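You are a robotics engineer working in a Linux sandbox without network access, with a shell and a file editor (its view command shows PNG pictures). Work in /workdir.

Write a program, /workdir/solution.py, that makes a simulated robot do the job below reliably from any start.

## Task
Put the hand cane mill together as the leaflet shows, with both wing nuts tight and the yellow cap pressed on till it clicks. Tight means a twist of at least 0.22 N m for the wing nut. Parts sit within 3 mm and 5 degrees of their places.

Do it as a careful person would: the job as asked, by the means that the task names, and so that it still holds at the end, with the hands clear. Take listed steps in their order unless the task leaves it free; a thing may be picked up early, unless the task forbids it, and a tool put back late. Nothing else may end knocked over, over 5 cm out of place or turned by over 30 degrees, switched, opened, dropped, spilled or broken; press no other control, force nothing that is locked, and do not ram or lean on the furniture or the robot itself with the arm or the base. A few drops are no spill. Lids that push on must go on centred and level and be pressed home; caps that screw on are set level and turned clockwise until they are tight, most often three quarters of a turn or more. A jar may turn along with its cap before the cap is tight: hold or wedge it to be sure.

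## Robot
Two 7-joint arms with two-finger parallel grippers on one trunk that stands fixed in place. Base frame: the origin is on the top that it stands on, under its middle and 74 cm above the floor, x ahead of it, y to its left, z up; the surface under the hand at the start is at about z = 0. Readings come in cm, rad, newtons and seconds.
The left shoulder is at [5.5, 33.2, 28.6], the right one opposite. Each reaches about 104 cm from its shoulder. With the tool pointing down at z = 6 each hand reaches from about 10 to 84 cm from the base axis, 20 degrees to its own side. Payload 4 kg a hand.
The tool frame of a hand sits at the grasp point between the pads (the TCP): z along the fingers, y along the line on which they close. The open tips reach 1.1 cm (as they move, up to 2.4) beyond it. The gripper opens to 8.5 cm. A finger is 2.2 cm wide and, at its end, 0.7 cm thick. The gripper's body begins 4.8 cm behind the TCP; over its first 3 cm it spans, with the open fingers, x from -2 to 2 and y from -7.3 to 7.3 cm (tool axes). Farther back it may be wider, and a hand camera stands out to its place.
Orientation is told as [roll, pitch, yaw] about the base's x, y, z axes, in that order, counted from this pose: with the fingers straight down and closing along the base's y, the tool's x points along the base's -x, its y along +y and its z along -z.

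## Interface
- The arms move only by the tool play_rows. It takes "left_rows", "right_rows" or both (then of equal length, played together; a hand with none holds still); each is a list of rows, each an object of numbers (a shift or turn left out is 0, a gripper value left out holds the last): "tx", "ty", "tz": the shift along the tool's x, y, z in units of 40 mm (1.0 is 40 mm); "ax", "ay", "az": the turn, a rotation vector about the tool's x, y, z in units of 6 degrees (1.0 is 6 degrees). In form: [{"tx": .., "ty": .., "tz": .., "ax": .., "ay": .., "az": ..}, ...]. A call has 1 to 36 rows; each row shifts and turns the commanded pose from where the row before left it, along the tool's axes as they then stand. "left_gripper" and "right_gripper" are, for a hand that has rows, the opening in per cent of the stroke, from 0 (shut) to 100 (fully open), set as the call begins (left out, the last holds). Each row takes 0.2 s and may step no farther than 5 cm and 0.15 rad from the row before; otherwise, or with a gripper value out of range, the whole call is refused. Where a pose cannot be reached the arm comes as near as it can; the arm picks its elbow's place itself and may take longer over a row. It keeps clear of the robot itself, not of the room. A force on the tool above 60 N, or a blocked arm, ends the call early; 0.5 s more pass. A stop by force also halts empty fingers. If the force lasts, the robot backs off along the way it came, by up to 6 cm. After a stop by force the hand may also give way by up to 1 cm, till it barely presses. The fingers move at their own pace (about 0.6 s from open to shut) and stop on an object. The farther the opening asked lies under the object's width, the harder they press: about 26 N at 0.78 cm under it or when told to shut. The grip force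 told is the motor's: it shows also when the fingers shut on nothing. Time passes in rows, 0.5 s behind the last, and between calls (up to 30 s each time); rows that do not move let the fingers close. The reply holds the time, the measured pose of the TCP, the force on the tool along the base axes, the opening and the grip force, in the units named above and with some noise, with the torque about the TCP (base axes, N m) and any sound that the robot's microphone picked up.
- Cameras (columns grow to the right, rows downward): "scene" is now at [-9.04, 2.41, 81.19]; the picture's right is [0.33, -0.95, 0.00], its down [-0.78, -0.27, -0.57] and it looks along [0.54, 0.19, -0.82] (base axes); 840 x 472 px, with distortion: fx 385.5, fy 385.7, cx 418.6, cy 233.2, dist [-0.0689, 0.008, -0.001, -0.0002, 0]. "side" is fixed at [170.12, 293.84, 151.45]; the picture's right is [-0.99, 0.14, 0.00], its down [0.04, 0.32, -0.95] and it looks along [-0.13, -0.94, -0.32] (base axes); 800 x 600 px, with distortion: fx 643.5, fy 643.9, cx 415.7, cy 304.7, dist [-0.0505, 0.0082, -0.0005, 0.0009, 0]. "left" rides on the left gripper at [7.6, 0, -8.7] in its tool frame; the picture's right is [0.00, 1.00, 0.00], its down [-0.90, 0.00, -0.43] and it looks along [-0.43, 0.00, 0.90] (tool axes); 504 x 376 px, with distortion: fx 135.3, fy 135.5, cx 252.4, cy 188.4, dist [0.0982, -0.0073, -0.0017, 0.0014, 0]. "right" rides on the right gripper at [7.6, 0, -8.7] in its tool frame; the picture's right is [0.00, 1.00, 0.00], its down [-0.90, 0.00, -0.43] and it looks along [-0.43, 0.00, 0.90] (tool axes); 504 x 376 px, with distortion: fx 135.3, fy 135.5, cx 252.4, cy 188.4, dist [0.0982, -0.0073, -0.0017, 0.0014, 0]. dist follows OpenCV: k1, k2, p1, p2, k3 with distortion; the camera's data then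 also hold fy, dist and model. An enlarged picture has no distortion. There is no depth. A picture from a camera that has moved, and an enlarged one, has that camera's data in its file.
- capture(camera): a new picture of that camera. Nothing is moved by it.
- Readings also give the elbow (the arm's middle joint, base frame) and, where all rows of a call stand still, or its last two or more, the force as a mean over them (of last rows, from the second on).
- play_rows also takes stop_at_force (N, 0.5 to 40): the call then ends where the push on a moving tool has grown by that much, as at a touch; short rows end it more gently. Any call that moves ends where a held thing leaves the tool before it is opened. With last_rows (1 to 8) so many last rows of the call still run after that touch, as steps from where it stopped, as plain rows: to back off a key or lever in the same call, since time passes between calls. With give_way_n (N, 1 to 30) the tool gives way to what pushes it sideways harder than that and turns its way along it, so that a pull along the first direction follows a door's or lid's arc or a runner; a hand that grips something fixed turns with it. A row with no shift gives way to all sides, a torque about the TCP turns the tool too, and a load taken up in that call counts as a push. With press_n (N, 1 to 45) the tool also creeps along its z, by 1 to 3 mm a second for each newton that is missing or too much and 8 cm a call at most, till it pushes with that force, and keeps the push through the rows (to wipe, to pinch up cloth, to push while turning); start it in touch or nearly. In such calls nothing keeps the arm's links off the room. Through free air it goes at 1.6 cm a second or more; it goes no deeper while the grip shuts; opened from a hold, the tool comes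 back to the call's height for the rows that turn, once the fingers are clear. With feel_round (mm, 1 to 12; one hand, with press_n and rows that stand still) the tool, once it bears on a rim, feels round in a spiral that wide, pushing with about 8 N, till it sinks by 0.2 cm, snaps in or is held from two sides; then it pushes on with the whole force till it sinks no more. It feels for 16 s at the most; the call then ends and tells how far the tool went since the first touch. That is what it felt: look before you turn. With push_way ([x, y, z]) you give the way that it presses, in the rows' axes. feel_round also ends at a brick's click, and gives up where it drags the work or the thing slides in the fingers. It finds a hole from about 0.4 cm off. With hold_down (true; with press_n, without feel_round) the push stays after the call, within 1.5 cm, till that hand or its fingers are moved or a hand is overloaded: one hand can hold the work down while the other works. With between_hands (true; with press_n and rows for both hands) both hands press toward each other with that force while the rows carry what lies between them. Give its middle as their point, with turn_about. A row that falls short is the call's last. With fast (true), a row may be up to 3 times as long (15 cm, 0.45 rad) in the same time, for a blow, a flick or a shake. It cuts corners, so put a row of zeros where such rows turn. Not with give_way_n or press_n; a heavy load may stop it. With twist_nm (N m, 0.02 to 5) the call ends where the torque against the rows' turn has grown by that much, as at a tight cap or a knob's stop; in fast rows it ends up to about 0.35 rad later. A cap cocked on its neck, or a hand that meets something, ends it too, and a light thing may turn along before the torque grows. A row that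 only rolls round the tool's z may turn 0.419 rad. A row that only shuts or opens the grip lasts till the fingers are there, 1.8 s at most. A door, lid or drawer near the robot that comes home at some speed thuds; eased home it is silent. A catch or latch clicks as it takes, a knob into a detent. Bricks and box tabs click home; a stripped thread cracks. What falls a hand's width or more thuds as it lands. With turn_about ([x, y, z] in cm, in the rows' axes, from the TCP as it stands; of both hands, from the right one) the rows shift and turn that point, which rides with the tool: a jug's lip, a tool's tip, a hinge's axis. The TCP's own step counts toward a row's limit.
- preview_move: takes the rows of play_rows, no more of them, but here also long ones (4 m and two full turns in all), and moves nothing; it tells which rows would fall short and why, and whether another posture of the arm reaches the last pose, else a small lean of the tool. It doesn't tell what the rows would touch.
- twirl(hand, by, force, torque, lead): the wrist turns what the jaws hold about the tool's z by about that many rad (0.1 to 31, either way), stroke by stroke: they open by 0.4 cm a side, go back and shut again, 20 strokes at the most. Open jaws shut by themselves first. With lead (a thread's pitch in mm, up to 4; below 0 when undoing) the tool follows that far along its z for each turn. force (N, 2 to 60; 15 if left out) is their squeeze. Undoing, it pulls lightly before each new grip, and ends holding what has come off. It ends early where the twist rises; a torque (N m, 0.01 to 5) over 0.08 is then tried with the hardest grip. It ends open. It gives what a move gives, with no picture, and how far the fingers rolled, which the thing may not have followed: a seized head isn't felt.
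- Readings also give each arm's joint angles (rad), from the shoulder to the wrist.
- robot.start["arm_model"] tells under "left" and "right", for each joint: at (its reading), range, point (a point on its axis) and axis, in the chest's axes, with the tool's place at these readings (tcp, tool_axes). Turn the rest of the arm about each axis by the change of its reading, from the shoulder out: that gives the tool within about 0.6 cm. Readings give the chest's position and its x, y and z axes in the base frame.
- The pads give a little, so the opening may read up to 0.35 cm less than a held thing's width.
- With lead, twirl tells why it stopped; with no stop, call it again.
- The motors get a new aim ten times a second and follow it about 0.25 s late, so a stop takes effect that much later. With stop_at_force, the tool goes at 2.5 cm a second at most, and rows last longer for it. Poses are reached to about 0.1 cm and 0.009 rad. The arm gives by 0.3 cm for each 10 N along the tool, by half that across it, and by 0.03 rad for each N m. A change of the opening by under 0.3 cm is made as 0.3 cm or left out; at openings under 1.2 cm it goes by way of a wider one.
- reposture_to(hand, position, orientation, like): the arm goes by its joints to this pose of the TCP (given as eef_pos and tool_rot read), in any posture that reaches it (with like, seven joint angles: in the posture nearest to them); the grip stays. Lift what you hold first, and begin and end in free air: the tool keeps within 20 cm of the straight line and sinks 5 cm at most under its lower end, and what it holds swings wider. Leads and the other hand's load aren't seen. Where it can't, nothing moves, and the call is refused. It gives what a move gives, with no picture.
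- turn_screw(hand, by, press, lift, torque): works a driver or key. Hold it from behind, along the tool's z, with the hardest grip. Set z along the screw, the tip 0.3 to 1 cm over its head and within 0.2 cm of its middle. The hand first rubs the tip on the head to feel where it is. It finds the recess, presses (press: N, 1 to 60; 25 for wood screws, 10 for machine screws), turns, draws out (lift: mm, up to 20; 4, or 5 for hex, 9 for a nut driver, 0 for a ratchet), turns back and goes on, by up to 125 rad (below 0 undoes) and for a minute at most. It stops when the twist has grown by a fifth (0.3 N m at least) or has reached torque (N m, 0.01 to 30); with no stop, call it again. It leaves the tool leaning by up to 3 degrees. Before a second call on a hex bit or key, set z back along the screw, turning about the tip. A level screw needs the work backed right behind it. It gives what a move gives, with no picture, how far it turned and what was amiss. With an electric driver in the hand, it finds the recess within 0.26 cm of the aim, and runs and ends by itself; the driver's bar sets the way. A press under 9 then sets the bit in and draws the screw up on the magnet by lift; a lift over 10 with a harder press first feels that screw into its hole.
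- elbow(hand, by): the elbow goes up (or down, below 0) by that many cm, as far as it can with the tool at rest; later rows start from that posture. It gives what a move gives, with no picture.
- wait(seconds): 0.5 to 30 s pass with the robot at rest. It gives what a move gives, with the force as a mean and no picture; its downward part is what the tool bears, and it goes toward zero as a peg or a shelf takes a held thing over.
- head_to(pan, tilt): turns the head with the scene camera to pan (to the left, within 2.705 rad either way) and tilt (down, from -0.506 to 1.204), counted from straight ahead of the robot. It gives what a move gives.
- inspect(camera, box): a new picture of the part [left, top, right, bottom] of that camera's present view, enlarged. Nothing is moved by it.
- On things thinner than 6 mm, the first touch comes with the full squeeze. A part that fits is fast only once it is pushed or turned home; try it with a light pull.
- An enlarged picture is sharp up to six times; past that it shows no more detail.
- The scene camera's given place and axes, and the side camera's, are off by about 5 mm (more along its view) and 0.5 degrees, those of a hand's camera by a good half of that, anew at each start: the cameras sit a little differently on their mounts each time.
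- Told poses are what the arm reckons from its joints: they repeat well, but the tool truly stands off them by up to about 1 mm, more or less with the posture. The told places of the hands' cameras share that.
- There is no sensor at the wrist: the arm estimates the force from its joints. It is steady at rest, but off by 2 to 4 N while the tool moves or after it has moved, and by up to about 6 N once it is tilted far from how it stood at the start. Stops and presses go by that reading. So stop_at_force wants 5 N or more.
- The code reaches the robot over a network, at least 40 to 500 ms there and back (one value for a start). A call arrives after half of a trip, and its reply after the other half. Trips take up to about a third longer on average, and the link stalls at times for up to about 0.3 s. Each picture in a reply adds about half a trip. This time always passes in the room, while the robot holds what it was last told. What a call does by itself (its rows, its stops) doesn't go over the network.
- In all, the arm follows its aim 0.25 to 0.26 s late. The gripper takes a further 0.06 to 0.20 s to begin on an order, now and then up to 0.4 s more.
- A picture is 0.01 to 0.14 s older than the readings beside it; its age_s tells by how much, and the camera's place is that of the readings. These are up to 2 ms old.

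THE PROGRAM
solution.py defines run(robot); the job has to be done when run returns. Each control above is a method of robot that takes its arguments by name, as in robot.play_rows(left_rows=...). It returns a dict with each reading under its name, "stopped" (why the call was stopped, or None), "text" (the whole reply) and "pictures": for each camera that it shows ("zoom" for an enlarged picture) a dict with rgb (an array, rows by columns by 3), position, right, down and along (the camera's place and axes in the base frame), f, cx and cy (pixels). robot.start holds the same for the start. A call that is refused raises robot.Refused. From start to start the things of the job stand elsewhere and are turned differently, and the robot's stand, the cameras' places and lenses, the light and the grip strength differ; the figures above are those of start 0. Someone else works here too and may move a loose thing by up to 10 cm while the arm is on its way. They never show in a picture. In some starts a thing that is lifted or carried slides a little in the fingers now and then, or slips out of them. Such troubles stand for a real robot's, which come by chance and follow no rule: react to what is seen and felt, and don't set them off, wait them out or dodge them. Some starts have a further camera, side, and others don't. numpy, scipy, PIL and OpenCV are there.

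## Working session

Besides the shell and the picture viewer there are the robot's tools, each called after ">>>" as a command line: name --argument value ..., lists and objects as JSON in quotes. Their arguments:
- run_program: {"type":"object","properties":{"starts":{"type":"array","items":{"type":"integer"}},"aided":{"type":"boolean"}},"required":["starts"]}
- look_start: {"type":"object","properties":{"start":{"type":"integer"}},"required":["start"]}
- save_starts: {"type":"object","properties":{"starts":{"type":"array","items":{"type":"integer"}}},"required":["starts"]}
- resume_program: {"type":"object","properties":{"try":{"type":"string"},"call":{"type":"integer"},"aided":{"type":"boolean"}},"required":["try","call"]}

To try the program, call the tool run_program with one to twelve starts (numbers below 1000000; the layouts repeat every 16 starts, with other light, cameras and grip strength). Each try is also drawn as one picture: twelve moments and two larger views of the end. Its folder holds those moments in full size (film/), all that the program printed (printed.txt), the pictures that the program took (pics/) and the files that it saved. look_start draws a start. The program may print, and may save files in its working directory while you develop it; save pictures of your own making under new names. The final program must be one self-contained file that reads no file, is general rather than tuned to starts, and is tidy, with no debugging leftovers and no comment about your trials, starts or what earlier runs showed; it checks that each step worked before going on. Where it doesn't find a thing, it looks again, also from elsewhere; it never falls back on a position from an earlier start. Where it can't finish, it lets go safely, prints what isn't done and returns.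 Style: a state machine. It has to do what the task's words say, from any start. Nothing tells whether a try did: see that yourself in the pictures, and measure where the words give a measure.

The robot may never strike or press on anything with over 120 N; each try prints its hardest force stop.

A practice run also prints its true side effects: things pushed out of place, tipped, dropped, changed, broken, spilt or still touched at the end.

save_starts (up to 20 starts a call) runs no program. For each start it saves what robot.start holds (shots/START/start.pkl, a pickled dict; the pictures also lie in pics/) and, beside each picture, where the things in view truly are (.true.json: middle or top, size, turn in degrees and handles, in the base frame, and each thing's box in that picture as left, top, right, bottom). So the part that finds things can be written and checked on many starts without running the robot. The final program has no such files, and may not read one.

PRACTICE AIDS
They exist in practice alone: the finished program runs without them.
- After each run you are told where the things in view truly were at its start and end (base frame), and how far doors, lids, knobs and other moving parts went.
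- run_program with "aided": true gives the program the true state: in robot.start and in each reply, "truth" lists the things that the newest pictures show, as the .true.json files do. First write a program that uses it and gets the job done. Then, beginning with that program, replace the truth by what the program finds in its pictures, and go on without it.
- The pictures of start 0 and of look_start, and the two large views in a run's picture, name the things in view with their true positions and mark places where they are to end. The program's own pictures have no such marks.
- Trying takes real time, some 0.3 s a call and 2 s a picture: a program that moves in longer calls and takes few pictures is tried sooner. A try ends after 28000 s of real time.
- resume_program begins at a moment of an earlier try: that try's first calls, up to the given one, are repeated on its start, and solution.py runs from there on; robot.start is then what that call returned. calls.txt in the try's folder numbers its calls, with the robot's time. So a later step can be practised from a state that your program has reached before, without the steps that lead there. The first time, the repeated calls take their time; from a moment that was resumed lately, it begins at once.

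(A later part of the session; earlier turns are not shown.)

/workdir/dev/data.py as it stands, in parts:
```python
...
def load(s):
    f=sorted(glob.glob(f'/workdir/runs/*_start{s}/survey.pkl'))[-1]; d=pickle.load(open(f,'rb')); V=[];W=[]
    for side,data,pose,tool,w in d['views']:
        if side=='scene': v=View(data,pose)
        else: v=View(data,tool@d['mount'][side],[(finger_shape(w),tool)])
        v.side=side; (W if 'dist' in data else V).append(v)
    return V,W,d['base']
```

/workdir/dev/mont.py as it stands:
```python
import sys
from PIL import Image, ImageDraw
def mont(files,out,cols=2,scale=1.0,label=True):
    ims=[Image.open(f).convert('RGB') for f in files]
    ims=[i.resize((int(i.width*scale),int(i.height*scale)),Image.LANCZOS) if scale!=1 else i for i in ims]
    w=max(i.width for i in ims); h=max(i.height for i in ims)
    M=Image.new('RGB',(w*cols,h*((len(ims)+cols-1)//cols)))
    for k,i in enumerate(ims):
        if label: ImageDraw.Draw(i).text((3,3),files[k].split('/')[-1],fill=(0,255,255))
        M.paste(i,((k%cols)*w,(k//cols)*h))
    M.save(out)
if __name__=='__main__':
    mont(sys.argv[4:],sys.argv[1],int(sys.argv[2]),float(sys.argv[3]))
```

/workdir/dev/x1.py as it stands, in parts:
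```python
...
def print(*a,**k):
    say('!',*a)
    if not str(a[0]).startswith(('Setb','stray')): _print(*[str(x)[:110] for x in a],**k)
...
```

```bash
cd /workdir; cat src/l_job.py src/j_seats.py
```

```text
from k_skills import *  # DEV


# ----------------------------------------------------------------------------------------------
# The job as a state machine. Each state does one step and gives the state that follows.
# ----------------------------------------------------------------------------------------------
PATIENCE = 32  # steps that may go wrong or be added for one seat
BUMP_WEIGHT = 11  # how many of them a bump counts for
EARLY_MOVES = 10  # how often parts may be taken before their turn


class Job:
    def __init__(self, robot):
        self.rig = Fitter(robot)
        self.world = self.rig.world
        self.thing = self.leg = self.goal = self.setback = None
        self.near = None  # where a missing part was last known
        self.tools = []  # the tool's poses for the present leg
        self.upset = False  # whether seated parts have left their places and are still to be found
        self.tries = self.early = 0
        self.faults = Setback, robot.Refused, ValueError  # the last is raised where a picture holds nothing to fit

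    @property
    def todo(self):
        return [seat for seat in SEATS if seat not in self.world.seated]

    @property
    def seat(self):
        return self.todo[0]

    def run(self, state):
        while state:
            try:
                state = state()
            except self.faults as setback:
                print(f"Setback: {setback}")
                self.setback, self.tries = setback, self.tries + (BUMP_WEIGHT if isinstance(setback, Bumped) else 1)
                state = self.recover if self.tries <= PATIENCE else self.give_up

    def survey(self):
        self.rig.survey()
        self.near = self.world.base.middle
        self.world.note_top()
        return self.seek

    def look_nearby(self):
        """Looks for what is missing where it was last known, and at the seat that it was bound for."""
        self.rig.seek([self.near], [0.0])
        if self.todo and self.seat.kind in self.world.missing():
            thing = Thing(self.seat.kind, self.seat.poses(self.world)[0])
            if self.rig.find_over(thing, thing.pose, self.seat.gates[0]) > PLAIN:
                self.world.loose.append(thing)

    def seek(self):
        self.look_nearby()
        return self.search if self.world.missing() else self.choose

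    def search(self):
        """Looks over the whole table, from above and then from the side. A mill that is upset in an unknown way is left alone."""
        tiles = sorted(apply(self.world.base.pose, TILES), key=lambda tile: np.linalg.norm(tile - self.near))
        self.rig.seek([self.near], [0.55])
        self.rig.seek(tiles, [0.0, 0.55])
        if self.upset and self.world.missing():
            print("Parts have left their places on the mill and are not to be found.")
            return self.give_up
        return self.choose

    def best_step(self):
        """The cost, leg and part of the next step: for a part that is stuck over the next seat, else for
        one that later parts would hem in, else for the best one for that seat."""
        world, todo = self.world, self.todo
        fitting = [thing for thing in world.loose if thing.kind is self.seat.kind]
        stuck = [thing for thing in fitting if np.linalg.norm((thing.pose - self.seat.poses(world)[0])[:2, 3]) < 1.5]
        for thing in world.loose if self.early < EARLY_MOVES and not stuck else ():
            last = max(k for k, seat in enumerate(todo) if seat.kind is thing.kind)
            coming = [(seat.kind.shape, seat.poses(world)[0]) for seat in todo[:last]]
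            if hemmed_in(world, thing, coming):
                cost, leg = plan(world, thing, self.seat) if thing in fitting else plan(world, thing, todo[last], coming)
                if np.isfinite(cost):
                    self.early += 1
                    return cost, leg, thing
        plans = [(*plan(world, thing, self.seat), thing) for thing in stuck or fitting]
        return min(plans, key=lambda option: option[0], default=(np.inf, None, None))

    def choose(self):
        if not self.todo:
            return self.finish
        self.upset = False
        save_job(self)  # DEV
        cost, self.leg, self.thing = self.best_step()
        log(self.rig, "CHOOSE", None, None, len(self.world.seated), self.seat.kind.name, float(cost), self.leg and (self.thing.kind.name, fmt(self.thing.middle), self.leg.arm.side, self.leg.dragged, round(math.degrees(math.acos(min(1, -(self.thing.pose @ self.leg.grasp)[2, 2])))), self.thing.rest, self.leg.rest), self.rig.link.readings["clock"])  # DEV
        if np.isfinite(cost):
            return self.pick
        self.tries += PATIENCE // 4
        if self.thing is None:
            self.world.loose = [thing for thing in self.world.loose if thing.kind.colour != self.seat.kind.colour]
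            raise Setback(f"no {self.seat.kind.name} is to be seen")
        raise Lost(self.thing, self.thing.middle, "cannot be taken as it seems to lie")

    def pick(self):
        self.tools = [self.thing.pose @ self.leg.grasp]
        self.rig.approach(self.thing, self.leg)
        self.rig.take(self.thing, self.leg)
        self.tools = [self.leg.end @ self.leg.grasp]
        return self.place if self.leg.rest is None else self.restand

    def restand(self):
        self.tries += 1
        self.rig.set_down()
        return self.choose if self.tries <= PATIENCE else self.give_up

    def place(self):
        self.rig.link.sounds.clear()
        self.goal = self.rig.insert(self.seat)
        return self.tighten if self.seat.kind is NUT else self.release

    def tighten(self):
        self.rig.screw_down(self.goal)
        return self.release

    def release(self):
        self.rig.let_go()
        return self.press if self.seat.kind is CAP else self.confirm

    def press(self):
        if not self.rig.clicked():
            self.rig.press_home(self.leg.arm, self.thing)
        return self.confirm

    def confirm(self):
        """Counts the part as seated if it shows at its place. A wing nut has been felt to be tight."""
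        thing, kind = self.thing, self.seat.kind
        goal = self.goal @ turn(z=rotvec(inverse(self.goal) @ thing.pose)[2])
        support = self.rig.find_over(thing, goal, 2.0, [self.leg.arm.look(around(thing.corners, 1.5))])
        if kind is not NUT and support < SHOWS + 0.08:
            raise Lost(thing, thing.middle, "is not at its place")
        if kind is not NUT and thing.pose[2, 3] > goal[2, 3] + 0.45:
            raise Setback(f"the {kind.name} sits too high")
        if kind is CAP and not self.rig.clicked():
            raise Setback("the cap has not clicked")
        thing.pose = self.leg.end @ turn(z=rotvec(inverse(self.leg.end) @ thing.pose)[2])
        self.world.loose.remove(thing)
        self.world.seated[self.seat] = thing
        self.world.shunned, self.tries = [], 0
        return self.review if self.todo and self.seat.kind is PLATE else self.choose

    def review(self):
        """Makes sure that the parts which stand free on the base are still there."""
        self.look_nearby()
        while self.rig.review(self.world.unsecured(), apply(self.world.base.pose, 8 * UP)):
            self.near, self.upset = self.world.base.middle, True
        return self.seek

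    def recover(self):
        """Frees the hand, and forgets the place of a part that has gone astray."""
        rig, carry = self.rig, self.rig.carry
        if self.world.top is None:
            return self.survey
        if not isinstance(self.setback, Changed) or self.tries > PATIENCE // 4:
            self.world.shunned += self.tools
        self.tools = []
        if carry:
            carry.arm.grip(0)  # lets the fingers shut, if the part has only just left them
        if carry and carry.empty:
            rig.carry = None
            self.setback = Lost(carry.thing, carry.pose[:3, 3], "has slipped out")
        elif carry and self.seat.kind is NUT and self.leg.rest is None and rig.holds_fast():
            self.goal = shift(*(carry.pose - self.leg.end)[:2, 3]) @ self.leg.end
            return self.tighten
        elif carry:
            self.put_aside()
        if isinstance(self.setback, Lost):
            self.world.forget(self.setback.thing)
            self.near = self.setback.near
        where = self.leg.arm.pose[:3, 3] if self.leg else self.near
        if not isinstance(self.setback, (Lost, Changed)):
            rig.review([thing for thing in self.world.loose if np.linalg.norm((thing.middle - where)[:2]) < 18], where * (1, 1, 0))
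        return self.review if np.linalg.norm((self.world.base.middle - where)[:2]) < 25 else self.seek

    def put_aside(self):
        """Sets the held thing down as it now sits in the fingers or, where the arm can't, as it was taken."""
        carry = self.rig.carry
        leg = plan_aside(self.world, carry, carry.grasp) or plan_aside(self.world, carry, self.leg.grasp)
        if leg is None:
            raise Setback("there is no place to set the part down")
        log(self.rig, "ASIDE", None, None, leg.grasp is carry.grasp, delta(self.leg.grasp, carry.grasp), leg.end[:3, 3], leg.rest)  # DEV
        carry.leg, carry.grasp, self.tools = leg, leg.grasp, [leg.end @ leg.grasp]
        self.rig.set_down()

    def give_up(self):
        for step in (self.put_aside, self.rig.let_go):
            with contextlib.suppress(*self.faults):
                if self.rig.carry:
                    step()
        return self.finish

    def finish(self):
        for arm in self.rig.arms:
            with contextlib.suppress(*self.faults):
                if not arm.parked:
                    self.rig.park(arm)
        left = [seat.kind.name for seat in self.todo]
        print("Not fitted: " + ", ".join(left) if left else "The mill is put together.")


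def run(robot):
    job = Job(robot)
    job.run(job.survey)
from i_rig import *  # DEV


# ----------------------------------------------------------------------------------------------
# The parts' places on the mill, in the leaflet's order
# ----------------------------------------------------------------------------------------------
class Seat:
    """A part's place in the base's frame. gates: the heights over it at which the part meets a hole or a pin.
    sweep: the angles through which the hand turns it there. upright: how much it matters that the tool
    stands upright. yaws: the ways in which the part may be turned. key: the height at which it meets a
    hexagon. landing: the height at which it comes to rest before it is screwed or pressed home.
    berth: how far beside the place it is brought down, to keep off its neighbours."""

    def __init__(self, kind, place, gates, sweep=(0.0,), upright=1.5, yaws=(0.0,), key=0.0, landing=0.0, berth=(0, 0, 0)):
        self.kind, self.at, self.gates = kind, shift(*place), gates
        self.sweep, self.upright, self.yaws, self.key = sweep, upright, yaws, key
        self.landing, self.berth = landing, berth
        self.rise = gates[0] + 3.0

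    def poses(self, world):
        return [world.base.pose @ self.at @ turn(z=yaw) for yaw in self.yaws]


BORES = (0.0, -PITCH, PITCH)
ROLLER_FOOT, PLATE_TOP = BOSS_TOP + FLANGE - STUB, POST_TOP + PLATE_THICKNESS
GEAR_FOOT = PLATE_TOP + FLANGE
SHORT_TOP, LONG_TOP, SPIGOT_TOP = ROLLER_FOOT + SHORT_HEX, ROLLER_FOOT + LONG_HEX, ROLLER_FOOT + 18.8
CRANK_FOOT, CAP_BORE = GEAR_FOOT + GEAR_HEIGHT, 1.05
WIGGLE = (-0.55, 0.0, 0.55)
MESHING = np.radians((6, 18, 30, 42, 54))  # the turns at which a tooth meets a gap of the middle gear
SEATS = [
    *(Seat(BUSH, (x, 0, BOSS_TOP - NECK), (NECK,)) for x in BORES),
    Seat(GUIDE, (*POCKET, POCKET_FLOOR), (BOSS_TOP - POCKET_FLOOR,)),
    *(Seat(SHORT if x else LONG, (x, 0, ROLLER_FOOT), (STUB,), berth=(0.16 * x, 1.5, 0)) for x in BORES),
    Seat(PLATE, (0, 0, POST_TOP), (SPIGOT_TOP - POST_TOP, STUD_TOP - POST_TOP)),
    *(Seat(BUSH, (x, 0, PLATE_TOP - NECK), ((SHORT_TOP if x else SPIGOT_TOP) - PLATE_TOP + NECK, NECK)) for x in BORES),
    *(Seat(NUT, (x, 0, PLATE_TOP), (STUD_TOP - PLATE_TOP,), np.linspace(0, -4, 9), 1000, np.arange(6) * PI / 6, landing=0.7)
      for x in (-POST, POST)),
    Seat(GEAR, (0, 0, GEAR_FOOT), (SPIGOT_TOP - GEAR_FOOT,), WIGGLE, key=LONG_TOP - GEAR_FOOT),
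    *(Seat(GEAR, (x, 0, GEAR_FOOT), (SHORT_TOP - GEAR_FOOT,), WIGGLE, yaws=MESHING, key=SHORT_TOP - GEAR_FOOT) for x in BORES[1:]),
    Seat(CRANK, (0, 0, CRANK_FOOT), (SPIGOT_TOP - CRANK_FOOT,), WIGGLE, key=LONG_TOP - CRANK_FOOT),
    Seat(CAP, (0, 0, SPIGOT_TOP - CAP_BORE), (CAP_BORE,), upright=1000, landing=0.2),
]
IN_RACK = Seat(SHORT, (0, 0, RACK_TOP - STUB), (STUB,))  # where a roller that lay is stood up
```

```bash
cd /workdir; cat src/d_arm.py; cat src/i_rig.py
```

```text
from c_shapes import *  # DEV


# ----------------------------------------------------------------------------------------------
# The arms
# ----------------------------------------------------------------------------------------------
DOWN = np.diag([-1.0, 1.0, -1.0, 1.0])  # the tool's pose when its angles read zero
HALF_TURN = np.diag([-1.0, -1.0, 1.0, 1.0])
UPPER_ARM, FOREARM, WRIST_TO_TCP = 42.08, 31.43, 30.95
STROKE = 8.5
MAST_BERTH = 12.0  # how far the links keep from the axis of the mast that bears the head
SHOULDER_BERTH = 11.5  # how far the hand's bulges keep from the axis of the other arm's shoulder
LINK_BERTH, ELBOW_SWING = 6.5, 12.0  # the upper arm's girth, and how far the arm may put its elbow aside
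BULGES = np.array([(7.6, 0, -10.5, 1), (0, 3.5, -7, 1), (0, -3.5, -7, 1), (0, 0, -25, 1)]).T  # in the tool frame
PACE, TURN_PACE = 4.8, 0.145  # the longest row
MOUNT = shift(7.62, 0, -8.65) @ turn(y=-0.4445) @ turn(z=PI / 2)  # a hand's camera in its tool frame
# Postures are (azimuth, shoulder, elbow, forearm roll, wrist, hand roll), with the elbow up.
LOWEST = np.array([-2.7, -0.9, 0.35, -2.5, 0.3, -2.85])
HIGHEST = np.array([2.7, 1.75, 2.52, 2.5, 2.0, 2.85])


def lens_pixels(lens, pose, points):
    """Where points show in the whole picture of a camera with this lens data and pose."""
    local = apply(inverse(pose), points)
    flat = np.clip(local[:, :2] / np.maximum(local[:, 2:], 1e-3), -2, 2)
    square = (flat ** 2).sum(1, keepdims=True)
    bend = lens.get("dist", (0, 0))
    return flat * (1 + bend[0] * square + bend[1] * square ** 2) * lens["f"] + (lens["cx"], lens["cy"])


def box_around(lens, pose, points):
    """The part of a camera's picture that holds the points, shaped like the whole picture."""
    size = np.array(lens["rgb"].shape[1::-1], float)
    pixels = lens_pixels(lens, pose, points)
    low, high = pixels.min(0), pixels.max(0)
    half = size / 2 * np.clip(((high - low) / size).max(), 1 / 6, 0.99)
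    middle = np.clip((low + high) / 2, half, size - 1 - half)
    return [int(round(value)) for value in (*(middle - half), *(middle + half))]


class Link:
    """The robot, with its newest readings and the sounds that it has heard."""

    def __init__(self, robot):
        self.robot = robot
        self.readings = dict(robot.start)
        self.sounds = []

    def call(self, control, **arguments):
        reply = getattr(self.robot, control)(**arguments)
        self.readings.update(reply)
        self.sounds += [line for line in reply["text"].splitlines() if line.startswith("heard")]
        return reply


class Arm:
    """One arm with its gripper and its camera."""

    def __init__(self, link, side):
        self.link, self.side = link, side
        self.sign = 1 if side == "left" else -1
        start = link.robot.start
        joints = np.array(start["arm_model"][side]["point"])
        self.shoulder = start["chest position"] + np.array([*joints[0, :2], joints[1, 2]]) @ np.array(start["chest axes"])
        self.lens = start["pictures"][side]
        self.mount, self.mount_support = MOUNT, 0.0
        self.parked = False
        self.fence = None  # the ends of a high edge that the upper arm has to keep off

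    def reading(self, name):
        return np.array(self.link.readings[f"{self.side}_{name}"], float)

    @property
    def pose(self):
        pose = shift(*self.reading("eef_pos"))
        pose[:3, :3] = Rotation.from_euler("xyz", self.reading("tool_rot")).as_matrix()
        return pose @ DOWN

    @property
    def width(self):
        return float(self.reading("grip_width"))

    def postures(self, poses):
        """The postures for a stack of tool poses, and by how much they stay within their limits."""
        wrist = poses[..., :3, 3] - WRIST_TO_TCP * poses[..., :3, 2] - self.shoulder
        azimuth, out = np.arctan2(wrist[..., 1], wrist[..., 0]), np.hypot(wrist[..., 0], wrist[..., 1])
        fold = ((wrist ** 2).sum(-1) - UPPER_ARM ** 2 - FOREARM ** 2) / (2 * UPPER_ARM * FOREARM)
        elbow = np.arccos(np.clip(fold, -1, 1))
        lean = np.arctan2(out, wrist[..., 2]) - np.arctan2(FOREARM * np.sin(elbow), UPPER_ARM + FOREARM * np.cos(elbow))
        c, s, dip_c, dip_s = np.cos(azimuth), np.sin(azimuth), np.cos(lean + elbow), np.sin(lean + elbow)
        forearm = np.stack([np.stack([c * dip_c, s * dip_c, -dip_s], -1), np.stack([-s, c, 0 * c], -1),
                            np.stack([c * dip_s, s * dip_s, dip_c], -1)], -2)
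        hand = forearm @ (poses @ HALF_TURN)[..., :3, :3]
        postures = np.stack([azimuth, lean, elbow, np.arctan2(hand[..., 1, 2], hand[..., 0, 2]),
                             np.arccos(np.clip(hand[..., 2, 2], -1, 1)), np.arctan2(hand[..., 2, 1], -hand[..., 2, 0])], -1)
        nearest = np.clip(-self.shoulder[0] * c - self.shoulder[1] * s, 0, out)
        off_mast = np.hypot(self.shoulder[0] + nearest * c, self.shoulder[1] + nearest * s) - MAST_BERTH
        bulges = poses[..., :2, :] @ BULGES - (self.shoulder[:2] * (1, -1))[:, None]
        off_shoulder = np.linalg.norm(bulges, axis=-2).min(-1) - SHOULDER_BERTH
        within = np.minimum(postures - LOWEST, HIGHEST - postures).min(-1)
        return postures, np.minimum.reduce([within, off_mast / 20, off_shoulder / 8, self.off_fence(azimuth, lean) / 8])

    def off_fence(self, azimuth, lean):
        """The room between the upper arm and the fence, if the elbow swings out as far as it may."""
        if self.fence is None:
            return np.full_like(lean, np.inf)
        start, along = self.fence[0] - self.shoulder, self.fence[1] - self.fence[0]
        shares = np.array([0.25, 0.5, 0.8])
        elbow = UPPER_ARM * np.stack([np.sin(lean) * np.cos(azimuth), np.sin(lean) * np.sin(azimuth), np.cos(lean)], -1)
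        points = elbow[..., None, :] * shares[:, None] - start
        apart = points - np.clip(points @ along / (along @ along), 0, 1)[..., None] * along
        return (np.linalg.norm(apart, axis=-1) - ELBOW_SWING * shares).min(-1) - LINK_BERTH

    def pose_in(self, posture):
        azimuth, lean, elbow, forearm_roll, wrist, hand_roll = posture
        pose = shift(*self.shoulder) @ turn(z=azimuth) @ turn(y=lean) @ shift(z=UPPER_ARM) @ turn(y=elbow) @ shift(z=FOREARM)
        return pose @ turn(z=forearm_roll) @ turn(y=wrist) @ turn(z=hand_roll) @ shift(z=WRIST_TO_TCP) @ HALF_TURN

    def over(self, azimuth, out, z):
        """The pose that points down at that place about the shoulder, with the camera on the far side."""
        return shift(*self.shoulder[:2], z) @ turn(z=azimuth) @ shift(x=out) @ turn(z=PI) @ DOWN

    def raised(self, pose, level):
        """The pose lifted straight up to that level, or as far as the arm reaches."""
        poses = np.array([shift(z=rise) @ pose for rise in np.linspace(0, max(0.0, level - pose[2, 3]), 13)])
        margins = self.postures(poses)[1]
        return poses[max(0, np.argmin([*(margins > min(0.08, margins[0] - 0.03)), False]) - 1)]

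    def swing(self, start, goal, hump):
        """Poses a row apart on the joints' own way from start to goal, with the arm leant back by hump on the way."""
        first, last = self.postures(np.array([start, goal]))[0]
        roll = self.sign * self.reading("joint angles")[6]
        first[5] = roll + wrap(first[5] - roll)
        lean_back = hump * np.array([0, -1, 0, 0, 1, 0])
        count = 4
        while True:
            poses = [self.pose_in(first + (last - first) * t + lean_back * math.sin(PI * t)) for t in np.linspace(0, 1, count + 1)]
            steps = [inverse(one) @ other for one, other in zip(poses, poses[1:])]
            longest = max(max(np.linalg.norm(step[:3, 3]) / PACE, np.linalg.norm(rotvec(step)) / TURN_PACE) for step in steps)
            if longest < 1:
                return [start, *poses[1:-1], goal]
            count = math.ceil(count * longest + 0.3)

    def rows_through(self, poses, pace):
        """The rows that lead from the present pose through the poses, none longer than pace."""
        rows, here = [], self.pose
        for pose in poses:
            way, twist = pose[:3, 3] - here[:3, 3], rotvec(inverse(here) @ pose)
            count = max(1, math.ceil(max(np.linalg.norm(way) / pace, np.linalg.norm(twist) / min(TURN_PACE, pace / 12))))
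            for _ in range(count):
                step = here[:3, :3].T @ way / count
                values = [*step / 4.0, *np.degrees(twist / count) / 6.0]
                rows.append({name: round(float(value), 6) for name, value in zip(("tx", "ty", "tz", "ax", "ay", "az"), values)})
                here = here @ shift(*step) @ turn(*twist / count)
        return rows

    def follow(self, poses, pace=PACE, opening=None, **options):
        """Plays the rows through the poses. Gives the reason why they were stopped, if they were."""
        rows = self.rows_through(poses, pace)
        if opening is not None:
            options[f"{self.side}_gripper"] = float(np.clip(opening / STROKE * 100, 0, 100))
        stopped = None
        while rows and not stopped:
            stopped = self.link.call("play_rows", **{f"{self.side}_rows": rows[:36]}, **options)["stopped"]
            rows = rows[36:]
        return stopped

    def grip(self, opening):
        self.follow([self.pose], opening=opening)

    def press(self, poses, **options):
        """Follows the poses with options that make the tool push straight down."""
        return self.follow(poses, push_way=(-self.pose[2, :3]).round(4).tolist(), **options)

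    def circle(self, angles, point, sink=0.0, **options):
        """Turns the hand about the vertical through the point to each of the angles in turn, sinking on the way."""
        start, way = self.pose, [0.0]
        for angle in angles:
            way += list(np.linspace(way[-1], angle, math.ceil(abs(angle - way[-1]) / (0.98 * TURN_PACE)) + 1)[1:])
        poses = [moved(start, (0, 0, -depth, 0, 0, angle), shift(*point)) for angle, depth in zip(way, np.linspace(0, sink, len(way)))]
        return (self.press if "press_n" in options else self.follow)(poses[1:], **options)

    def lift_elbow(self):
        """Brings the elbow back up, where it has sunk to one side on the way."""
        lean = self.postures(self.pose)[0][1]
        sunk = self.shoulder[2] + UPPER_ARM * math.cos(lean) - self.reading("elbow")[2]
        if sunk > 4.0:
            self.link.call("elbow", hand=self.side, by=round(float(sunk), 1))
            say(self.link.n, "elbow", round(sunk, 1), self.reading("elbow"), self.reading("joint angles"))  # DEV

    @property
    def twisted(self):
        return abs(self.reading("joint angles")[2]) > 1.5

    def upright_toward(self, goal):
        """A pose on the goal's side in which the upper arm stands upright, so that it can turn about itself."""
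        return self.over(np.clip(self.postures(goal)[0][0], -0.7, 0.7), FOREARM, 44)

    def untwist(self):
        """Brings the joints into the posture that the ways are planned for, if they find a way there."""
        azimuth, lean, elbow, forearm_roll, wrist, hand_roll = self.postures(self.pose)[0].tolist()
        like = [-self.sign * azimuth, lean, 0.0, elbow, self.sign * forearm_roll, wrist, self.sign * hand_roll]
        with contextlib.suppress(self.link.robot.Refused):
            self.link.call("reposture_to", hand=self.side, position=self.reading("eef_pos").tolist(),
                           orientation=self.reading("tool_rot").tolist(), like=like)

    def strays_from(self, pose):
        off = inverse(pose) @ self.pose
        return np.linalg.norm(off[:3, 3]) > 1.0 or np.linalg.norm(rotvec(off)) > 0.05

    def look(self, points=None):
        """A picture from the hand's camera: the whole of it, or an enlarged part that holds the points."""
        if points is None:
            data = self.link.call("capture", camera=self.side)["pictures"][self.side]
        else:
            data = self.link.call("inspect", camera=self.side, box=box_around(self.lens, self.pose @ MOUNT, points))["pictures"]["zoom"]
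        return View(data, self.pose @ self.mount, [(finger_shape(round(self.width, 1)), self.pose), (palm_shape(), self.pose)])

    def calibrate(self):
        """Finds how the camera truly sits from where the half-open fingers show."""
        fingers = finger_shape(round(self.width, 2))
        view = self.look(apply(self.pose, [(x, y * (self.width / 2 + 1.8), z) for x, z in ((-1.6, 3), (1.6, -2)) for y in (-1, 1)]))
        view.screens, view.pose = [], MOUNT
        depths = [shift(*MOUNT[:3, 2] * depth) for depth in np.linspace(-1.0, 1.0, 9)]
        fits = [fit([view], fingers, pose, np.array([0.3] * 3 + [0.004] * 3), (10, 6, 4, 3))
                for _, pose in search(view, fingers, depths, 0.8, MOUNT[:3, :2].T, keep=3)]
        support, pose = max(((edge_support([view], fingers, pose), pose) for pose in fits), key=lambda result: result[0])
        if support > max(0.5, self.mount_support):
            self.mount, self.mount_support = inverse(pose) @ MOUNT, support
from h_plan import *  # DEV


# ----------------------------------------------------------------------------------------------
# Moving about, and looking over the table
# ----------------------------------------------------------------------------------------------
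LOOKING_HEIGHT, LOOKING_WIDTH = 38.0, 4.0
BUMP = 14.0  # N, at which the hand stops on its way down
SHOWS, PLAIN = 0.45, 0.62  # the share of a thing's edges that must show for it to be there, and to leave no doubt
CALIBRATED = 0.75  # the share of the fingers' edges that must fit for a camera's mount to count as known
WORK_AREA = Shape().box((-68, 68), (-34, 36), (0, 12), False)  # about the base
TILES = [(x, y, 0) for x in (46, 23, 0, -23, -46) for y in (-11, 13)]  # in the base's frame


class Setback(Exception):
    """A step did not go as it should."""


class Bumped(Setback):
    """An arm has met something on a way that should have been clear."""


def cut_short(arm, why):
    return (Setback if "left the tool" in why else Bumped)(f"the {arm.side} arm was {why}")


class Rig:
    """Both arms in their world. Only one works at a time, the other waits out of its way."""

    def __init__(self, robot):
        self.link = Link(robot)
        self.arms = [Arm(self.link, "left"), Arm(self.link, "right")]
        self.world = World(self.arms)

    def travel(self, arm, goal, opening=None, load=None):
        for other in self.arms:
            if other is not arm and not other.parked:
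                self.park(other)
        arm.parked = False
        self.go(arm, goal, opening, load)

    def park(self, arm):
        self.go(arm, arm.over(1.0 if arm.sign > 0 else -0.8, 30, 46), LOOKING_WIDTH)
        arm.parked = True

    def go(self, arm, goal, opening, load=None):
        """Brings the hand to the goal. An arm that has twisted itself is put right when its hand is empty, or if it strays."""
        for again in (False, True):
            if again or arm.twisted and not load:
                log(self, "twisted", None, None, arm.side, arm.reading("joint angles"), arm.pose[:3, 3])  # DEV
                self.cross(arm, arm.upright_toward(goal), opening, load)
                arm.untwist()
                log(self, "untwisted", None, None, arm.reading("joint angles"), arm.pose[:3, 3])  # DEV
            if self.cross(arm, goal, opening, load) and (again or load or not arm.twisted):
                arm.lift_elbow()
                if stopped := arm.follow([goal] * 3, stop_at_force=BUMP):
                    raise cut_short(arm, stopped)
                if not arm.strays_from(goal):
                    return
            print("strayed", (inverse(goal) @ arm.pose)[:3, 3], rotvec(inverse(goal) @ arm.pose), arm.reading("joint angles"), arm.postures(goal)[0])  # DEV
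        raise Setback(f"the {arm.side} arm did not get there")

    def cross(self, arm, goal, opening, load):
        """Brings the hand up and across to above the goal. Tells whether it got there."""
        widths = [round(width, 1) for width in sorted([arm.width, arm.width if opening is None else opening])]
        way = self.world.route(arm, goal, widths, load)
        if way is None:
            raise Setback(f"the {arm.side} arm has no clear way")
        if stopped := arm.follow(way, opening=opening):
            raise cut_short(arm, stopped)
        return not arm.strays_from(way[-1])

    def viewpoint(self, point, slant, taken=()):
        """The arm and pose from which the point shows at that angle from the vertical, apart from the taken eyes."""
        relief, options = self.world.relief(), []
        for arm in self.arms:
            poses = np.array([arm.over(azimuth, out, LOOKING_HEIGHT) for azimuth in np.arange(-1.7, 1.75, 0.1) for out in range(24, 62, 3)])
            eyes = (poses @ MOUNT)[:, :3, 3]
            sights = unit(point - eyes)
            ahead = np.einsum("nij,ni->nj", poses[:, :3, :3], sights)
            costs = 10 * np.abs(np.arccos(-sights[:, 2]) - slant) + 0.2 * reach_costs(arm, poses, 0) + 0.3 * arm.parked
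            costs += 10 * (np.abs(ahead[:, 0]) > 0.33) + 0.005 * np.linalg.norm(poses[:, :3, 3] - arm.pose[:3, 3], axis=1)
            costs += 3 * relief.crowding(poses, LOOKING_WIDTH) + sum(3.0 * (np.linalg.norm(eyes - eye, axis=1) < 14) for eye in taken)
            options += [(cost, arm, pose) for cost, pose in zip(costs, poses) if np.isfinite(cost)]
        options.sort(key=lambda option: option[0])
        bodies = [*self.world.robot, *(thing.body for thing in self.world.things if np.linalg.norm((thing.middle - point)[:2]) > 2)]
        for _, arm, pose in options[:60]:
            eye = apply(pose, MOUNT[:3, 3])
            if not any(shape.hides(apply(inverse(place), eye), apply(inverse(place), [point]))[0] for shape, place in bodies):
                return arm, pose
        return options[0][1:]

    def hover(self, arm, pose):
        """Brings the empty hand to a pose high over the table, and calibrates its camera there if need be."""
        self.travel(arm, pose, LOOKING_WIDTH)
        if arm.mount_support < CALIBRATED:
            arm.calibrate()

    def look_from(self, arm, pose, points):
        self.hover(arm, pose)
        return arm.look(points)

    def find_base(self):
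        """Looks for the mill's base with the head, in several ways if need be."""
        for pan in (None, 0.0, 0.7, -0.7):
            if pan is not None:
                self.link.call("head_to", pan=pan, tilt=1.0)
            data = self.link.call("capture", camera="scene")["pictures"]["scene"]
            view = View(data, camera_pose(data))
            red, green, blue = np.moveaxis(view.smooth + 4, 2, 0)
            fill = cv2.GaussianBlur(((green > 1.25 * red) & (green > 1.05 * blue)).astype(np.float32), (0, 0), 18)
            place = shift(*view.on_level(np.unravel_index(fill.argmax(), fill.shape)[::-1], 2.5)[:2])
            poses = [fit([view], BASE.shape, pose, FLAT * 1.5, (5, 3, 2))
                     for _, pose in search(view, BASE.shape, [place @ pose for pose in BASE.turns(0, PI / 36)], 9, keep=6)]
            support, pose = max(((edge_support([view], BASE.shape, pose), pose) for pose in poses), key=lambda result: result[0])
            log(self, "base", None, None, support)  # DEV
            if support > 0.3:
                self.world.base = Thing(BASE, pose)
                return view
        raise Setback("the mill's base is not to be seen")

    def find_leaflet(self, wide, views):
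        """The leaflet stands behind the base on the spout's side and faces the work."""
        base = self.world.base.pose
        poses = [base @ shift(38, 25) @ turn(z=PI / 2 + angle) for angle in np.radians(np.arange(-40, 41, 3))]
        poses = [fit(wide + views, LEAFLET.shape, pose, FLAT * 1.5, (10, 6, 3))
                 for view in wide for _, pose in search(view, LEAFLET.shape, poses, 18, keep=4)]
        self.world.leaflet = Thing(LEAFLET, max(poses, key=lambda pose: edge_support(wide + views, LEAFLET.shape, pose)))
        for arm in self.arms:
            arm.fence = apply(self.world.leaflet.pose, LEAFLET_TOP)

    def scan(self, points):
        """Pictures of the table round the points from above, in an order that spares ways."""
        stops = [(*self.viewpoint(point, 0.0), point) for point in points]
        stops.sort(key=lambda stop: (stop[0].parked, -stop[0].sign, -stop[0].sign * stop[0].postures(stop[1])[0][0]))
        return [self.look_from(arm, pose, point + ring(19, 0, 8)) for arm, pose, point in stops]

    def survey(self):
        """Finds the base, the leaflet, the rack and as many of the parts as show from above, and readies both cameras."""
        world = self.world
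        for arm in self.arms:
            self.park(arm)
        wide = [self.find_base()]
        tiles = apply(world.base.pose, TILES)
        views = self.scan(tiles[:4])
        wide.append(min(self.arms, key=lambda arm: arm.parked).look())
        views += self.scan(tiles[4:])
        world.base.pose = fit(views, *world.base.body, FLAT * 1.5, (14, 8, 4, 3))
        self.find_leaflet(wide, views)
        self.recognise(views, world.missing())
        for arm, out in itertools.product(self.arms, (35, 45)):
            if arm.mount_support < CALIBRATED:
                self.hover(arm, arm.over(-0.6 * arm.sign, out, LOOKING_HEIGHT))
        log(self, "survey", None, None, len(views), len(world.loose), [kind.name for kind in world.missing()], [round(a.mount_support, 2) for a in self.arms])  # DEV

    def seek(self, points, slants):
        """Looks for the missing parts round each of the points, from each of the angles to the vertical."""
        for slant, point in itertools.product(slants, points):
            if not self.world.missing():
                break
            point = point * (1, 1, 0)
            self.recognise([self.look_from(*self.viewpoint(point, slant), point + ring(17, 0, 8))], self.world.missing())
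            log(self, "seek", None, None, slant, point, [kind.name for kind in self.world.missing()])  # DEV

    def looks_at(self, things, point):
        """Pictures of the things from several sides, each taken when it is asked for."""
        eyes = []
        for slant in (0.45, 0.6, 0.2):
            view = self.look_from(*self.viewpoint(point, slant, eyes), around(np.vstack([thing.corners for thing in things]), 2.5))
            eyes.append(view.eye)
            yield view

    def review(self, things, point):
        """Forgets those of the things round the point that no longer show where they were. Tells whether there were any."""
        unseen, absent = list(things), []
        for view in self.looks_at(things, point) if things else ():
            for thing in list(unseen):
                screens = self.world.bodies(thing)
                hits = edge_hits([view], thing.kind.shape, closest_fit(view, thing, [thing.pose], 0.5, screens, 1).pose, screens)
                log(self, "review", view, [thing.body], thing.kind.name, len(hits), float(hits.mean()) if len(hits) else 0)  # DEV
                if len(hits) > 20:
                    unseen.remove(thing) if hits.mean() > SHOWS else absent.append(thing)
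            if not unseen:
                break
        gone = [thing for thing in unseen if thing in absent]
        for thing in gone:
            self.world.forget(thing)
        return bool(gone)

    def recognise(self, views, wanted):
        """Notes the wanted things that the views show, after a second look at the doubtful ones from the side."""
        world = self.world
        known = world.things
        screens = [*world.robot, world.leaflet.body, *(thing.body for thing in world.seated.values())]
        kinds, pool = list(dict.fromkeys(wanted)), []
        for view in views:
            view.screens += screens
            prepare(view, (WORK_AREA, world.base.pose))
        for view in views:
            pool += candidates(view, views, kinds, known + pool)
        for thing in choose(views, pool, wanted, known):
            others = rivals(thing, pool)
            if thing.score < SURE or any(differ(thing, other) for other in others):
                size = max(5.0, thing.kind.radius + 2)
                view = self.look_from(*self.viewpoint(thing.middle, 0.6), around(thing.middle, size))
                view.screens += screens
                views.append(prepare(view, (WORK_AREA, world.base.pose)))
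                near = [refit(views, other) for other in pool if overlap(thing, other)]
                apart = [other for other in pool if other not in near]
                pool += candidates(view, views, [kind for kind in kinds if kind.colour == thing.kind.colour], known + apart)
        for thing in choose(views, pool, wanted, known):
            if thing.kind is RACK:
                world.rack = thing
            else:
                world.loose.append(thing)
            if thing.kind in ROLLERS:
                thing.longness = longness(showing(views, thing), thing)
        world.sort_rollers()
        snapshot((world.things, views, pool), f"{self.link.n:03d}_views.pkl")  # DEV
```

```bash
cd /workdir; grep -n -i "left the tool\|thud\|heard" runs/069_start117/calls.txt | cut -c1-260 | head -20; echo; grep -n -i "left the tool\|thud\|heard" runs/069_start118/calls.txt | cut -c1-260| head; head -5 runs/069_start118/calls.txt | cut -c1-300; wc -l runs/069_start11[78]/calls.txt
```

```text
1 5.0 s play_rows
2 6.5 s play_rows
3 14.2 s play_rows
4 15.8 s play_rows
5 16.2 s capture
  830 runs/069_start117/calls.txt
  547 runs/069_start118/calls.txt
 1377 total
```

```bash
cd /workdir; ls runs/069_start118/pics | wc -l; ls runs/069_start118/pics | tail -5; awk '$2>560 && $2<800' runs/069_start118/calls.txt | awk '{printf "%s:%s:%s ", $1,$2,substr($4,1,4)}'; echo; ls runs/069_start118/pics | grep png | tr '\n' ' '
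```

```text
308
590_zoom.png
595_zoom.json
595_zoom.png
598_zoom.json
598_zoom.png
221:561.4:play 222:563.0:play 223:565.5:play 224:567.1:play 225:567.5:insp 226:571.3:play 227:572.8:play 228:573.3:insp 229:577.0:play 230:578.6:play 231:579.0:insp 232:584.6:play 233:586.1:play 234:586.6:insp 235:589.8:play 236:591.4:play 237:591.8:insp 238:594.7:play 239:596.3:play 240:596.8:insp 241:599.8:play 242:601.3:play 243:601.8:insp 244:606.0:play 245:607.6:play 246:612.1:play 247:613.6:play 248:614.0:insp 249:618.1:play 250:619.6:play 251:620.0:insp 252:623.5:play 253:625.1:play 254:625.5:insp 255:628.5:play 256:630.1:play 257:630.5:insp 258:637.2:play 259:638.9:play 260:641.4:play 261:643.0:play 262:643.5:insp 263:646.5:play 264:648.1:play 265:648.5:insp 266:654.3:play 267:655.8:play 268:656.2:insp 269:664.3:play 270:665.8:play 271:671.9:play 272:673.5:play 273:674.0:insp 274:677.0:play 275:678.6:play 276:679.0:insp 277:682.6:play 278:684.2:play 279:684.6:insp 280:692.8:play 281:694.3:play 282:699.1:play 283:700.7:play 284:701.2:insp 285:705.6:play 286:707.2:play 287:707.7:insp 288:711.6:play 289:713.2:play 290:713.6:insp 291:717.5:play 292:719.0:play 293:719.4:insp 294:723.3:play 295:724.8:play 296:725.2:insp 297:730.1:play 298:731.6:play 299:737.9:play 300:739.5:play 301:739.9:insp 302:742.8:play 303:744.3:play 304:744.7:insp 305:747.7:play 306:749.2:play 307:749.8:insp 308:758.5:play 309:760.0:play 310:762.6:play 311:764.1:play 312:764.5:insp 313:768.8:play 314:770.3:play 315:770.7:insp 316:774.5:play 317:776.0:play 318:776.5:insp 319:781.5:play 320:783.0:play 321:783.4:insp 322:787.6:play 323:789.1:play 324:789.6:insp 325:795.1:play 326:796.6:play 327:797.1:insp 
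000_left.png 000_right.png 000_scene.png 000_side.png 007_scene.png 011_zoom.png 012_zoom.png 016_zoom.png 020_zoom.png 026_zoom.png 027_zoom.png 028_right.png 032_zoom.png 036_zoom.png 040_zoom.png 044_zoom.png 048_zoom.png 055_zoom.png 059_zoom.png 063_zoom.png 066_zoom.png 070_zoom.png 076_zoom.png 080_zoom.png 085_zoom.png 088_zoom.png 098_zoom.png 102_zoom.png 106_zoom.png 110_zoom.png 119_zoom.png 123_zoom.png 127_zoom.png 131_zoom.png 139_zoom.png 146_zoom.png 151_zoom.png 154_zoom.png 163_zoom.png 169_zoom.png 173_zoom.png 177_zoom.png 185_zoom.png 191_zoom.png 195_zoom.png 199_zoom.png 204_zoom.png 208_zoom.png 215_zoom.png 221_zoom.png 224_zoom.png 227_zoom.png 233_zoom.png 236_zoom.png 239_zoom.png 242_zoom.png 245_zoom.png 251_zoom.png 254_zoom.png 257_zoom.png 263_zoom.png 266_zoom.png 269_zoom.png 272_zoom.png 275_zoom.png 279_zoom.png 282_zoom.png 287_zoom.png 290_zoom.png 293_zoom.png 297_zoom.png 302_zoom.png 305_zoom.png 308_zoom.png 314_zoom.png 317_zoom.png 320_zoom.png 326_zoom.png 329_zoom.png 332_zoom.png 335_zoom.png 338_zoom.png 344_zoom.png 347_zoom.png 350_zoom.png 355_zoom.png 358_zoom.png 361_zoom.png 365_zoom.png 368_zoom.png 371_zoom.png 374_zoom.png 377_zoom.png 380_zoom.png 386_zoom.png 389_zoom.png 392_zoom.png 395_zoom.png 400_zoom.png 403_zoom.png 406_zoom.png 412_zoom.png 415_zoom.png 418_zoom.png 423_zoom.png 426_zoom.png 430_zoom.png 433_zoom.png 436_zoom.png 441_zoom.png 444_zoom.png 447_zoom.png 453_zoom.png 456_zoom.png 459_zoom.png 462_zoom.png 465_zoom.png 468_zoom.png 471_zoom.png 474_zoom.png 478_zoom.png 483_zoom.png 486_zoom.png 489_zoom.png 492_zoom.png 497_zoom.png 500_zoom.png 504_zoom.png 509_zoom.png 512_zoom.png 515_zoom.png 520_zoom.png 523_zoom.png 526_zoom.png 530_zoom.png 533_zoom.png 539_zoom.png 542_zoom.png 545_zoom.png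 550_zoom.png 554_zoom.png 557_zoom.png 560_zoom.png 563_zoom.png 566_zoom.png 569_zoom.png 572_zoom.png 575_zoom.png 580_zoom.png 583_zoom.png 587_zoom.png 590_zoom.png 595_zoom.png 598_zoom.png 
```

```bash
cd /workdir; awk '$2>900 && $2<1200' runs/069_start117/calls.txt | awk '{printf "%s:%s:%s ", $1,$2,substr($4,1,4)}'; echo; ls runs/069_start117/pics | grep png | tr '\n' ' '
```

```text
352:903.7:play 353:905.2:play 354:910.6:play 355:911.7:play 356:913.3:play 357:919.5:play 358:921.7:play 359:927.2:play 360:928.2:play 361:929.7:play 362:937.0:play 363:939.2:play 364:944.7:play 365:945.8:play 366:947.3:play 367:952.7:play 368:954.2:play 369:959.7:play 370:960.8:play 371:962.5:play 372:968.4:play 373:969.8:play 374:975.2:play 375:976.3:play 376:977.9:play 377:983.3:play 378:984.7:play 379:990.2:play 380:991.2:play 381:992.6:play 382:995.1:play 383:997.1:play 384:998.1:play 385:999.6:play 386:1001.1:play 387:1002.3:play 388:1004.0:play 389:1004.4:insp 390:1012.2:play 391:1021.1:play 392:1021.4:insp 393:1024.5:play 394:1026.2:play 395:1028.6:play 396:1028.9:insp 397:1037.5:play 398:1038.5:play 399:1043.5:play 400:1043.8:insp 401:1045.9:play 402:1047.8:play 403:1049.2:play 404:1050.9:play 405:1051.3:insp 406:1059.6:play 407:1061.0:play 408:1066.8:play 409:1068.2:play 410:1068.5:insp 411:1071.5:play 412:1073.5:play 413:1076.0:play 414:1076.3:insp 415:1082.6:play 416:1083.6:play 417:1091.8:play 418:1093.2:play 419:1097.2:play 420:1098.7:play 421:1099.0:insp 422:1105.6:play 423:1108.4:elbo 424:1109.8:play 425:1110.1:insp 426:1113.2:play 427:1114.8:play 428:1117.3:play 429:1118.4:play 430:1123.3:play 431:1124.7:play 432:1125.1:insp 433:1128.7:play 434:1130.1:play 435:1130.5:insp 436:1134.6:play 437:1136.1:play 438:1136.4:insp 439:1139.7:play 440:1141.2:play 441:1141.5:insp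 442:1145.6:play 443:1147.1:play 444:1147.4:insp 445:1150.7:play 446:1152.1:play 447:1152.4:insp 448:1156.6:play 449:1158.1:play 450:1158.6:insp 451:1162.0:play 452:1163.5:play 453:1163.8:insp 454:1167.1:play 455:1168.6:play 456:1168.9:insp 457:1175.0:play 458:1176.4:play 459:1176.8:insp 460:1179.8:play 461:1181.3:play 462:1181.7:insp 463:1185.7:play 464:1187.2:play 465:1187.5:insp 466:1192.9:play 467:1194.3:play 
000_left.png 000_right.png 000_scene.png 007_scene.png 010_zoom.png 012_zoom.png 015_zoom.png 019_zoom.png 023_zoom.png 024_left.png 028_zoom.png 032_zoom.png 035_zoom.png 039_zoom.png 046_zoom.png 047_zoom.png 051_zoom.png 058_zoom.png 061_zoom.png 065_zoom.png 069_zoom.png 074_zoom.png 082_zoom.png 088_zoom.png 093_zoom.png 097_zoom.png 102_zoom.png 108_zoom.png 113_zoom.png 117_zoom.png 123_zoom.png 127_zoom.png 132_zoom.png 135_zoom.png 141_zoom.png 145_zoom.png 149_zoom.png 152_zoom.png 157_zoom.png 161_zoom.png 166_zoom.png 170_zoom.png 174_zoom.png 181_zoom.png 187_zoom.png 191_zoom.png 195_zoom.png 200_zoom.png 204_zoom.png 208_zoom.png 211_zoom.png 218_zoom.png 223_zoom.png 228_zoom.png 231_zoom.png 240_zoom.png 243_zoom.png 246_zoom.png 251_zoom.png 254_zoom.png 257_zoom.png 262_zoom.png 266_zoom.png 270_zoom.png 274_zoom.png 277_zoom.png 283_zoom.png 287_zoom.png 291_zoom.png 294_zoom.png 300_zoom.png 305_zoom.png 311_zoom.png 315_zoom.png 320_zoom.png 323_zoom.png 328_zoom.png 334_zoom.png 338_zoom.png 342_zoom.png 349_zoom.png 353_zoom.png 357_zoom.png 360_zoom.png 438_zoom.png 442_zoom.png 446_zoom.png 450_zoom.png 455_zoom.png 460_zoom.png 465_zoom.png 472_zoom.png 476_zoom.png 483_zoom.png 486_zoom.png 490_zoom.png 493_zoom.png 496_zoom.png 499_zoom.png 502_zoom.png 505_zoom.png 508_zoom.png 511_zoom.png 514_zoom.png 517_zoom.png 523_zoom.png 528_zoom.png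 531_zoom.png 534_zoom.png 539_zoom.png 542_zoom.png 547_zoom.png 551_zoom.png 554_zoom.png 557_zoom.png 560_zoom.png 565_zoom.png 568_zoom.png 571_zoom.png 576_zoom.png 579_zoom.png 582_zoom.png 586_zoom.png 589_zoom.png 592_zoom.png 595_zoom.png 598_zoom.png 601_zoom.png 604_zoom.png 607_zoom.png 610_zoom.png 613_zoom.png 616_zoom.png 619_zoom.png 622_zoom.png 628_zoom.png 633_zoom.png 636_zoom.png 639_zoom.png 644_zoom.png 649_zoom.png 652_zoom.png 655_zoom.png 659_zoom.png 662_zoom.png 667_zoom.png 670_zoom.png 673_zoom.png 678_zoom.png 681_zoom.png 684_zoom.png 687_zoom.png 690_zoom.png 693_zoom.png 696_zoom.png 700_zoom.png 703_zoom.png 706_zoom.png 709_zoom.png 712_zoom.png 715_zoom.png 718_zoom.png 721_zoom.png 724_zoom.png 729_zoom.png 734_zoom.png 737_zoom.png 741_zoom.png 746_zoom.png 751_zoom.png 754_zoom.png 757_zoom.png 760_zoom.png 763_zoom.png 768_zoom.png 771_zoom.png 774_zoom.png 779_zoom.png 782_zoom.png 786_zoom.png 789_zoom.png 792_zoom.png 795_zoom.png 798_zoom.png 801_zoom.png 804_zoom.png 807_zoom.png 810_zoom.png 813_zoom.png 816_zoom.png 819_zoom.png 822_zoom.png 825_zoom.png 830_zoom.png 836_zoom.png 839_zoom.png 842_zoom.png 847_zoom.png 852_zoom.png 855_zoom.png 858_zoom.png 861_zoom.png 864_zoom.png 869_zoom.png 872_zoom.png 875_zoom.png 880_zoom.png 884_zoom.png 887_zoom.png 890_zoom.png 
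```

```bash
cd /workdir; P=runs/069_start118/pics; python3 dev/mont.py /tmp/m118.png 4 0.62 $P/{177,185,191,195,199,204,208,215,221,224,227,233}_zoom.png; P=runs/069_start117/pics; python3 dev/mont.py /tmp/m117.png 4 0.62 $P/{438,442,446,450,455,460,465,472,476,483,486,490}_zoom.png; awk '$2>430 && $2<565' runs/069_start118/calls.txt | awk '{printf "%s:%s:%s ", $1,$2,substr($4,1,4)}'; for n in 177 185 191 195 199 204 208 215 221; do python3 -c "
import json;d=json.load(open('runs/069_start118/pics/${n}_zoom.json'));print($n,[round(x,1) for x in d['position']],[round(x,2) for x in d['along']])"; done;  for n in 438 442 446 450 455 460 465 472 476 483; do python3 -c "
import json;d=json.load(open('runs/069_start117/pics/${n}_zoom.json'));print($n,[round(x,1) for x in d['position']],[round(x,2) for x in d['along']])"; done
```

```text
165:431.2:play 166:431.6:insp 167:434.0:play 168:437.4:play 169:438.8:play 170:440.5:play 171:440.9:insp 172:446.1:play 173:449.8:play 174:450.3:insp 175:453.3:play 176:454.7:play 177:456.5:play 178:457.6:play 179:462.5:play 180:464.0:play 181:464.5:insp 182:471.1:play 183:472.6:play 184:478.6:play 185:480.1:play 186:480.6:insp 187:483.6:play 188:485.1:play 189:485.5:insp 190:489.2:play 191:490.7:play 192:491.1:insp 193:499.3:play 194:500.8:play 195:505.5:play 196:507.0:play 197:507.6:insp 198:510.7:play 199:512.3:play 200:512.7:insp 201:515.8:play 202:517.3:play 203:517.7:insp 204:521.6:play 205:523.2:play 206:523.5:insp 207:526.7:play 208:528.4:play 209:528.8:insp 210:533.7:play 211:535.2:play 212:541.4:play 213:543.0:play 214:543.4:insp 215:546.3:play 216:547.9:play 217:548.3:insp 218:551.3:play 219:552.8:play 220:553.3:insp 221:561.4:play 222:563.0:play 177 [27.5, 19.7, 29.3] [-0.61, 0.35, -0.71]
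185 [28.5, 20.0, 32.8] [-0.57, 0.33, -0.75]
191 [31.2, -21.1, 24.8] [-0.62, -0.35, -0.7]
195 [31.1, -20.9, 24.4] [-0.62, -0.36, -0.7]
199 [23.7, 9.5, 29.3] [-0.35, 0.61, -0.71]
204 [25.2, 10.6, 28.9] [-0.34, 0.6, -0.72]
208 [15.0, -14.5, 24.6] [-0.62, -0.35, -0.7]
215 [19.3, -14.9, 46.6] [-0.12, 0.42, -0.9]
221 [32.7, 19.2, 46.6] [-0.2, -0.38, -0.9]
438 [45.7, 17.5, 30.7] [-0.32, -0.29, -0.9]
442 [25.0, 79.2, 14.4] [0.41, -0.12, -0.9]
446 [25.0, 79.3, 13.9] [0.41, -0.13, -0.9]
450 [54.7, -10.0, 14.0] [0.0, 0.44, -0.9]
455 [54.7, -10.2, 14.2] [0.01, 0.44, -0.9]
460 [54.7, -14.9, 5.9] [0.01, 0.95, -0.3]
465 [54.6, -14.9, 5.7] [0.02, 0.95, -0.31]
472 [58.4, 27.7, 46.7] [-0.42, 0.04, -0.9]
476 [63.3, 26.3, 17.6] [0.01, -0.15, -0.99]
483 [64.4, 27.2, 46.6] [-0.43, 0.04, -0.9]
```

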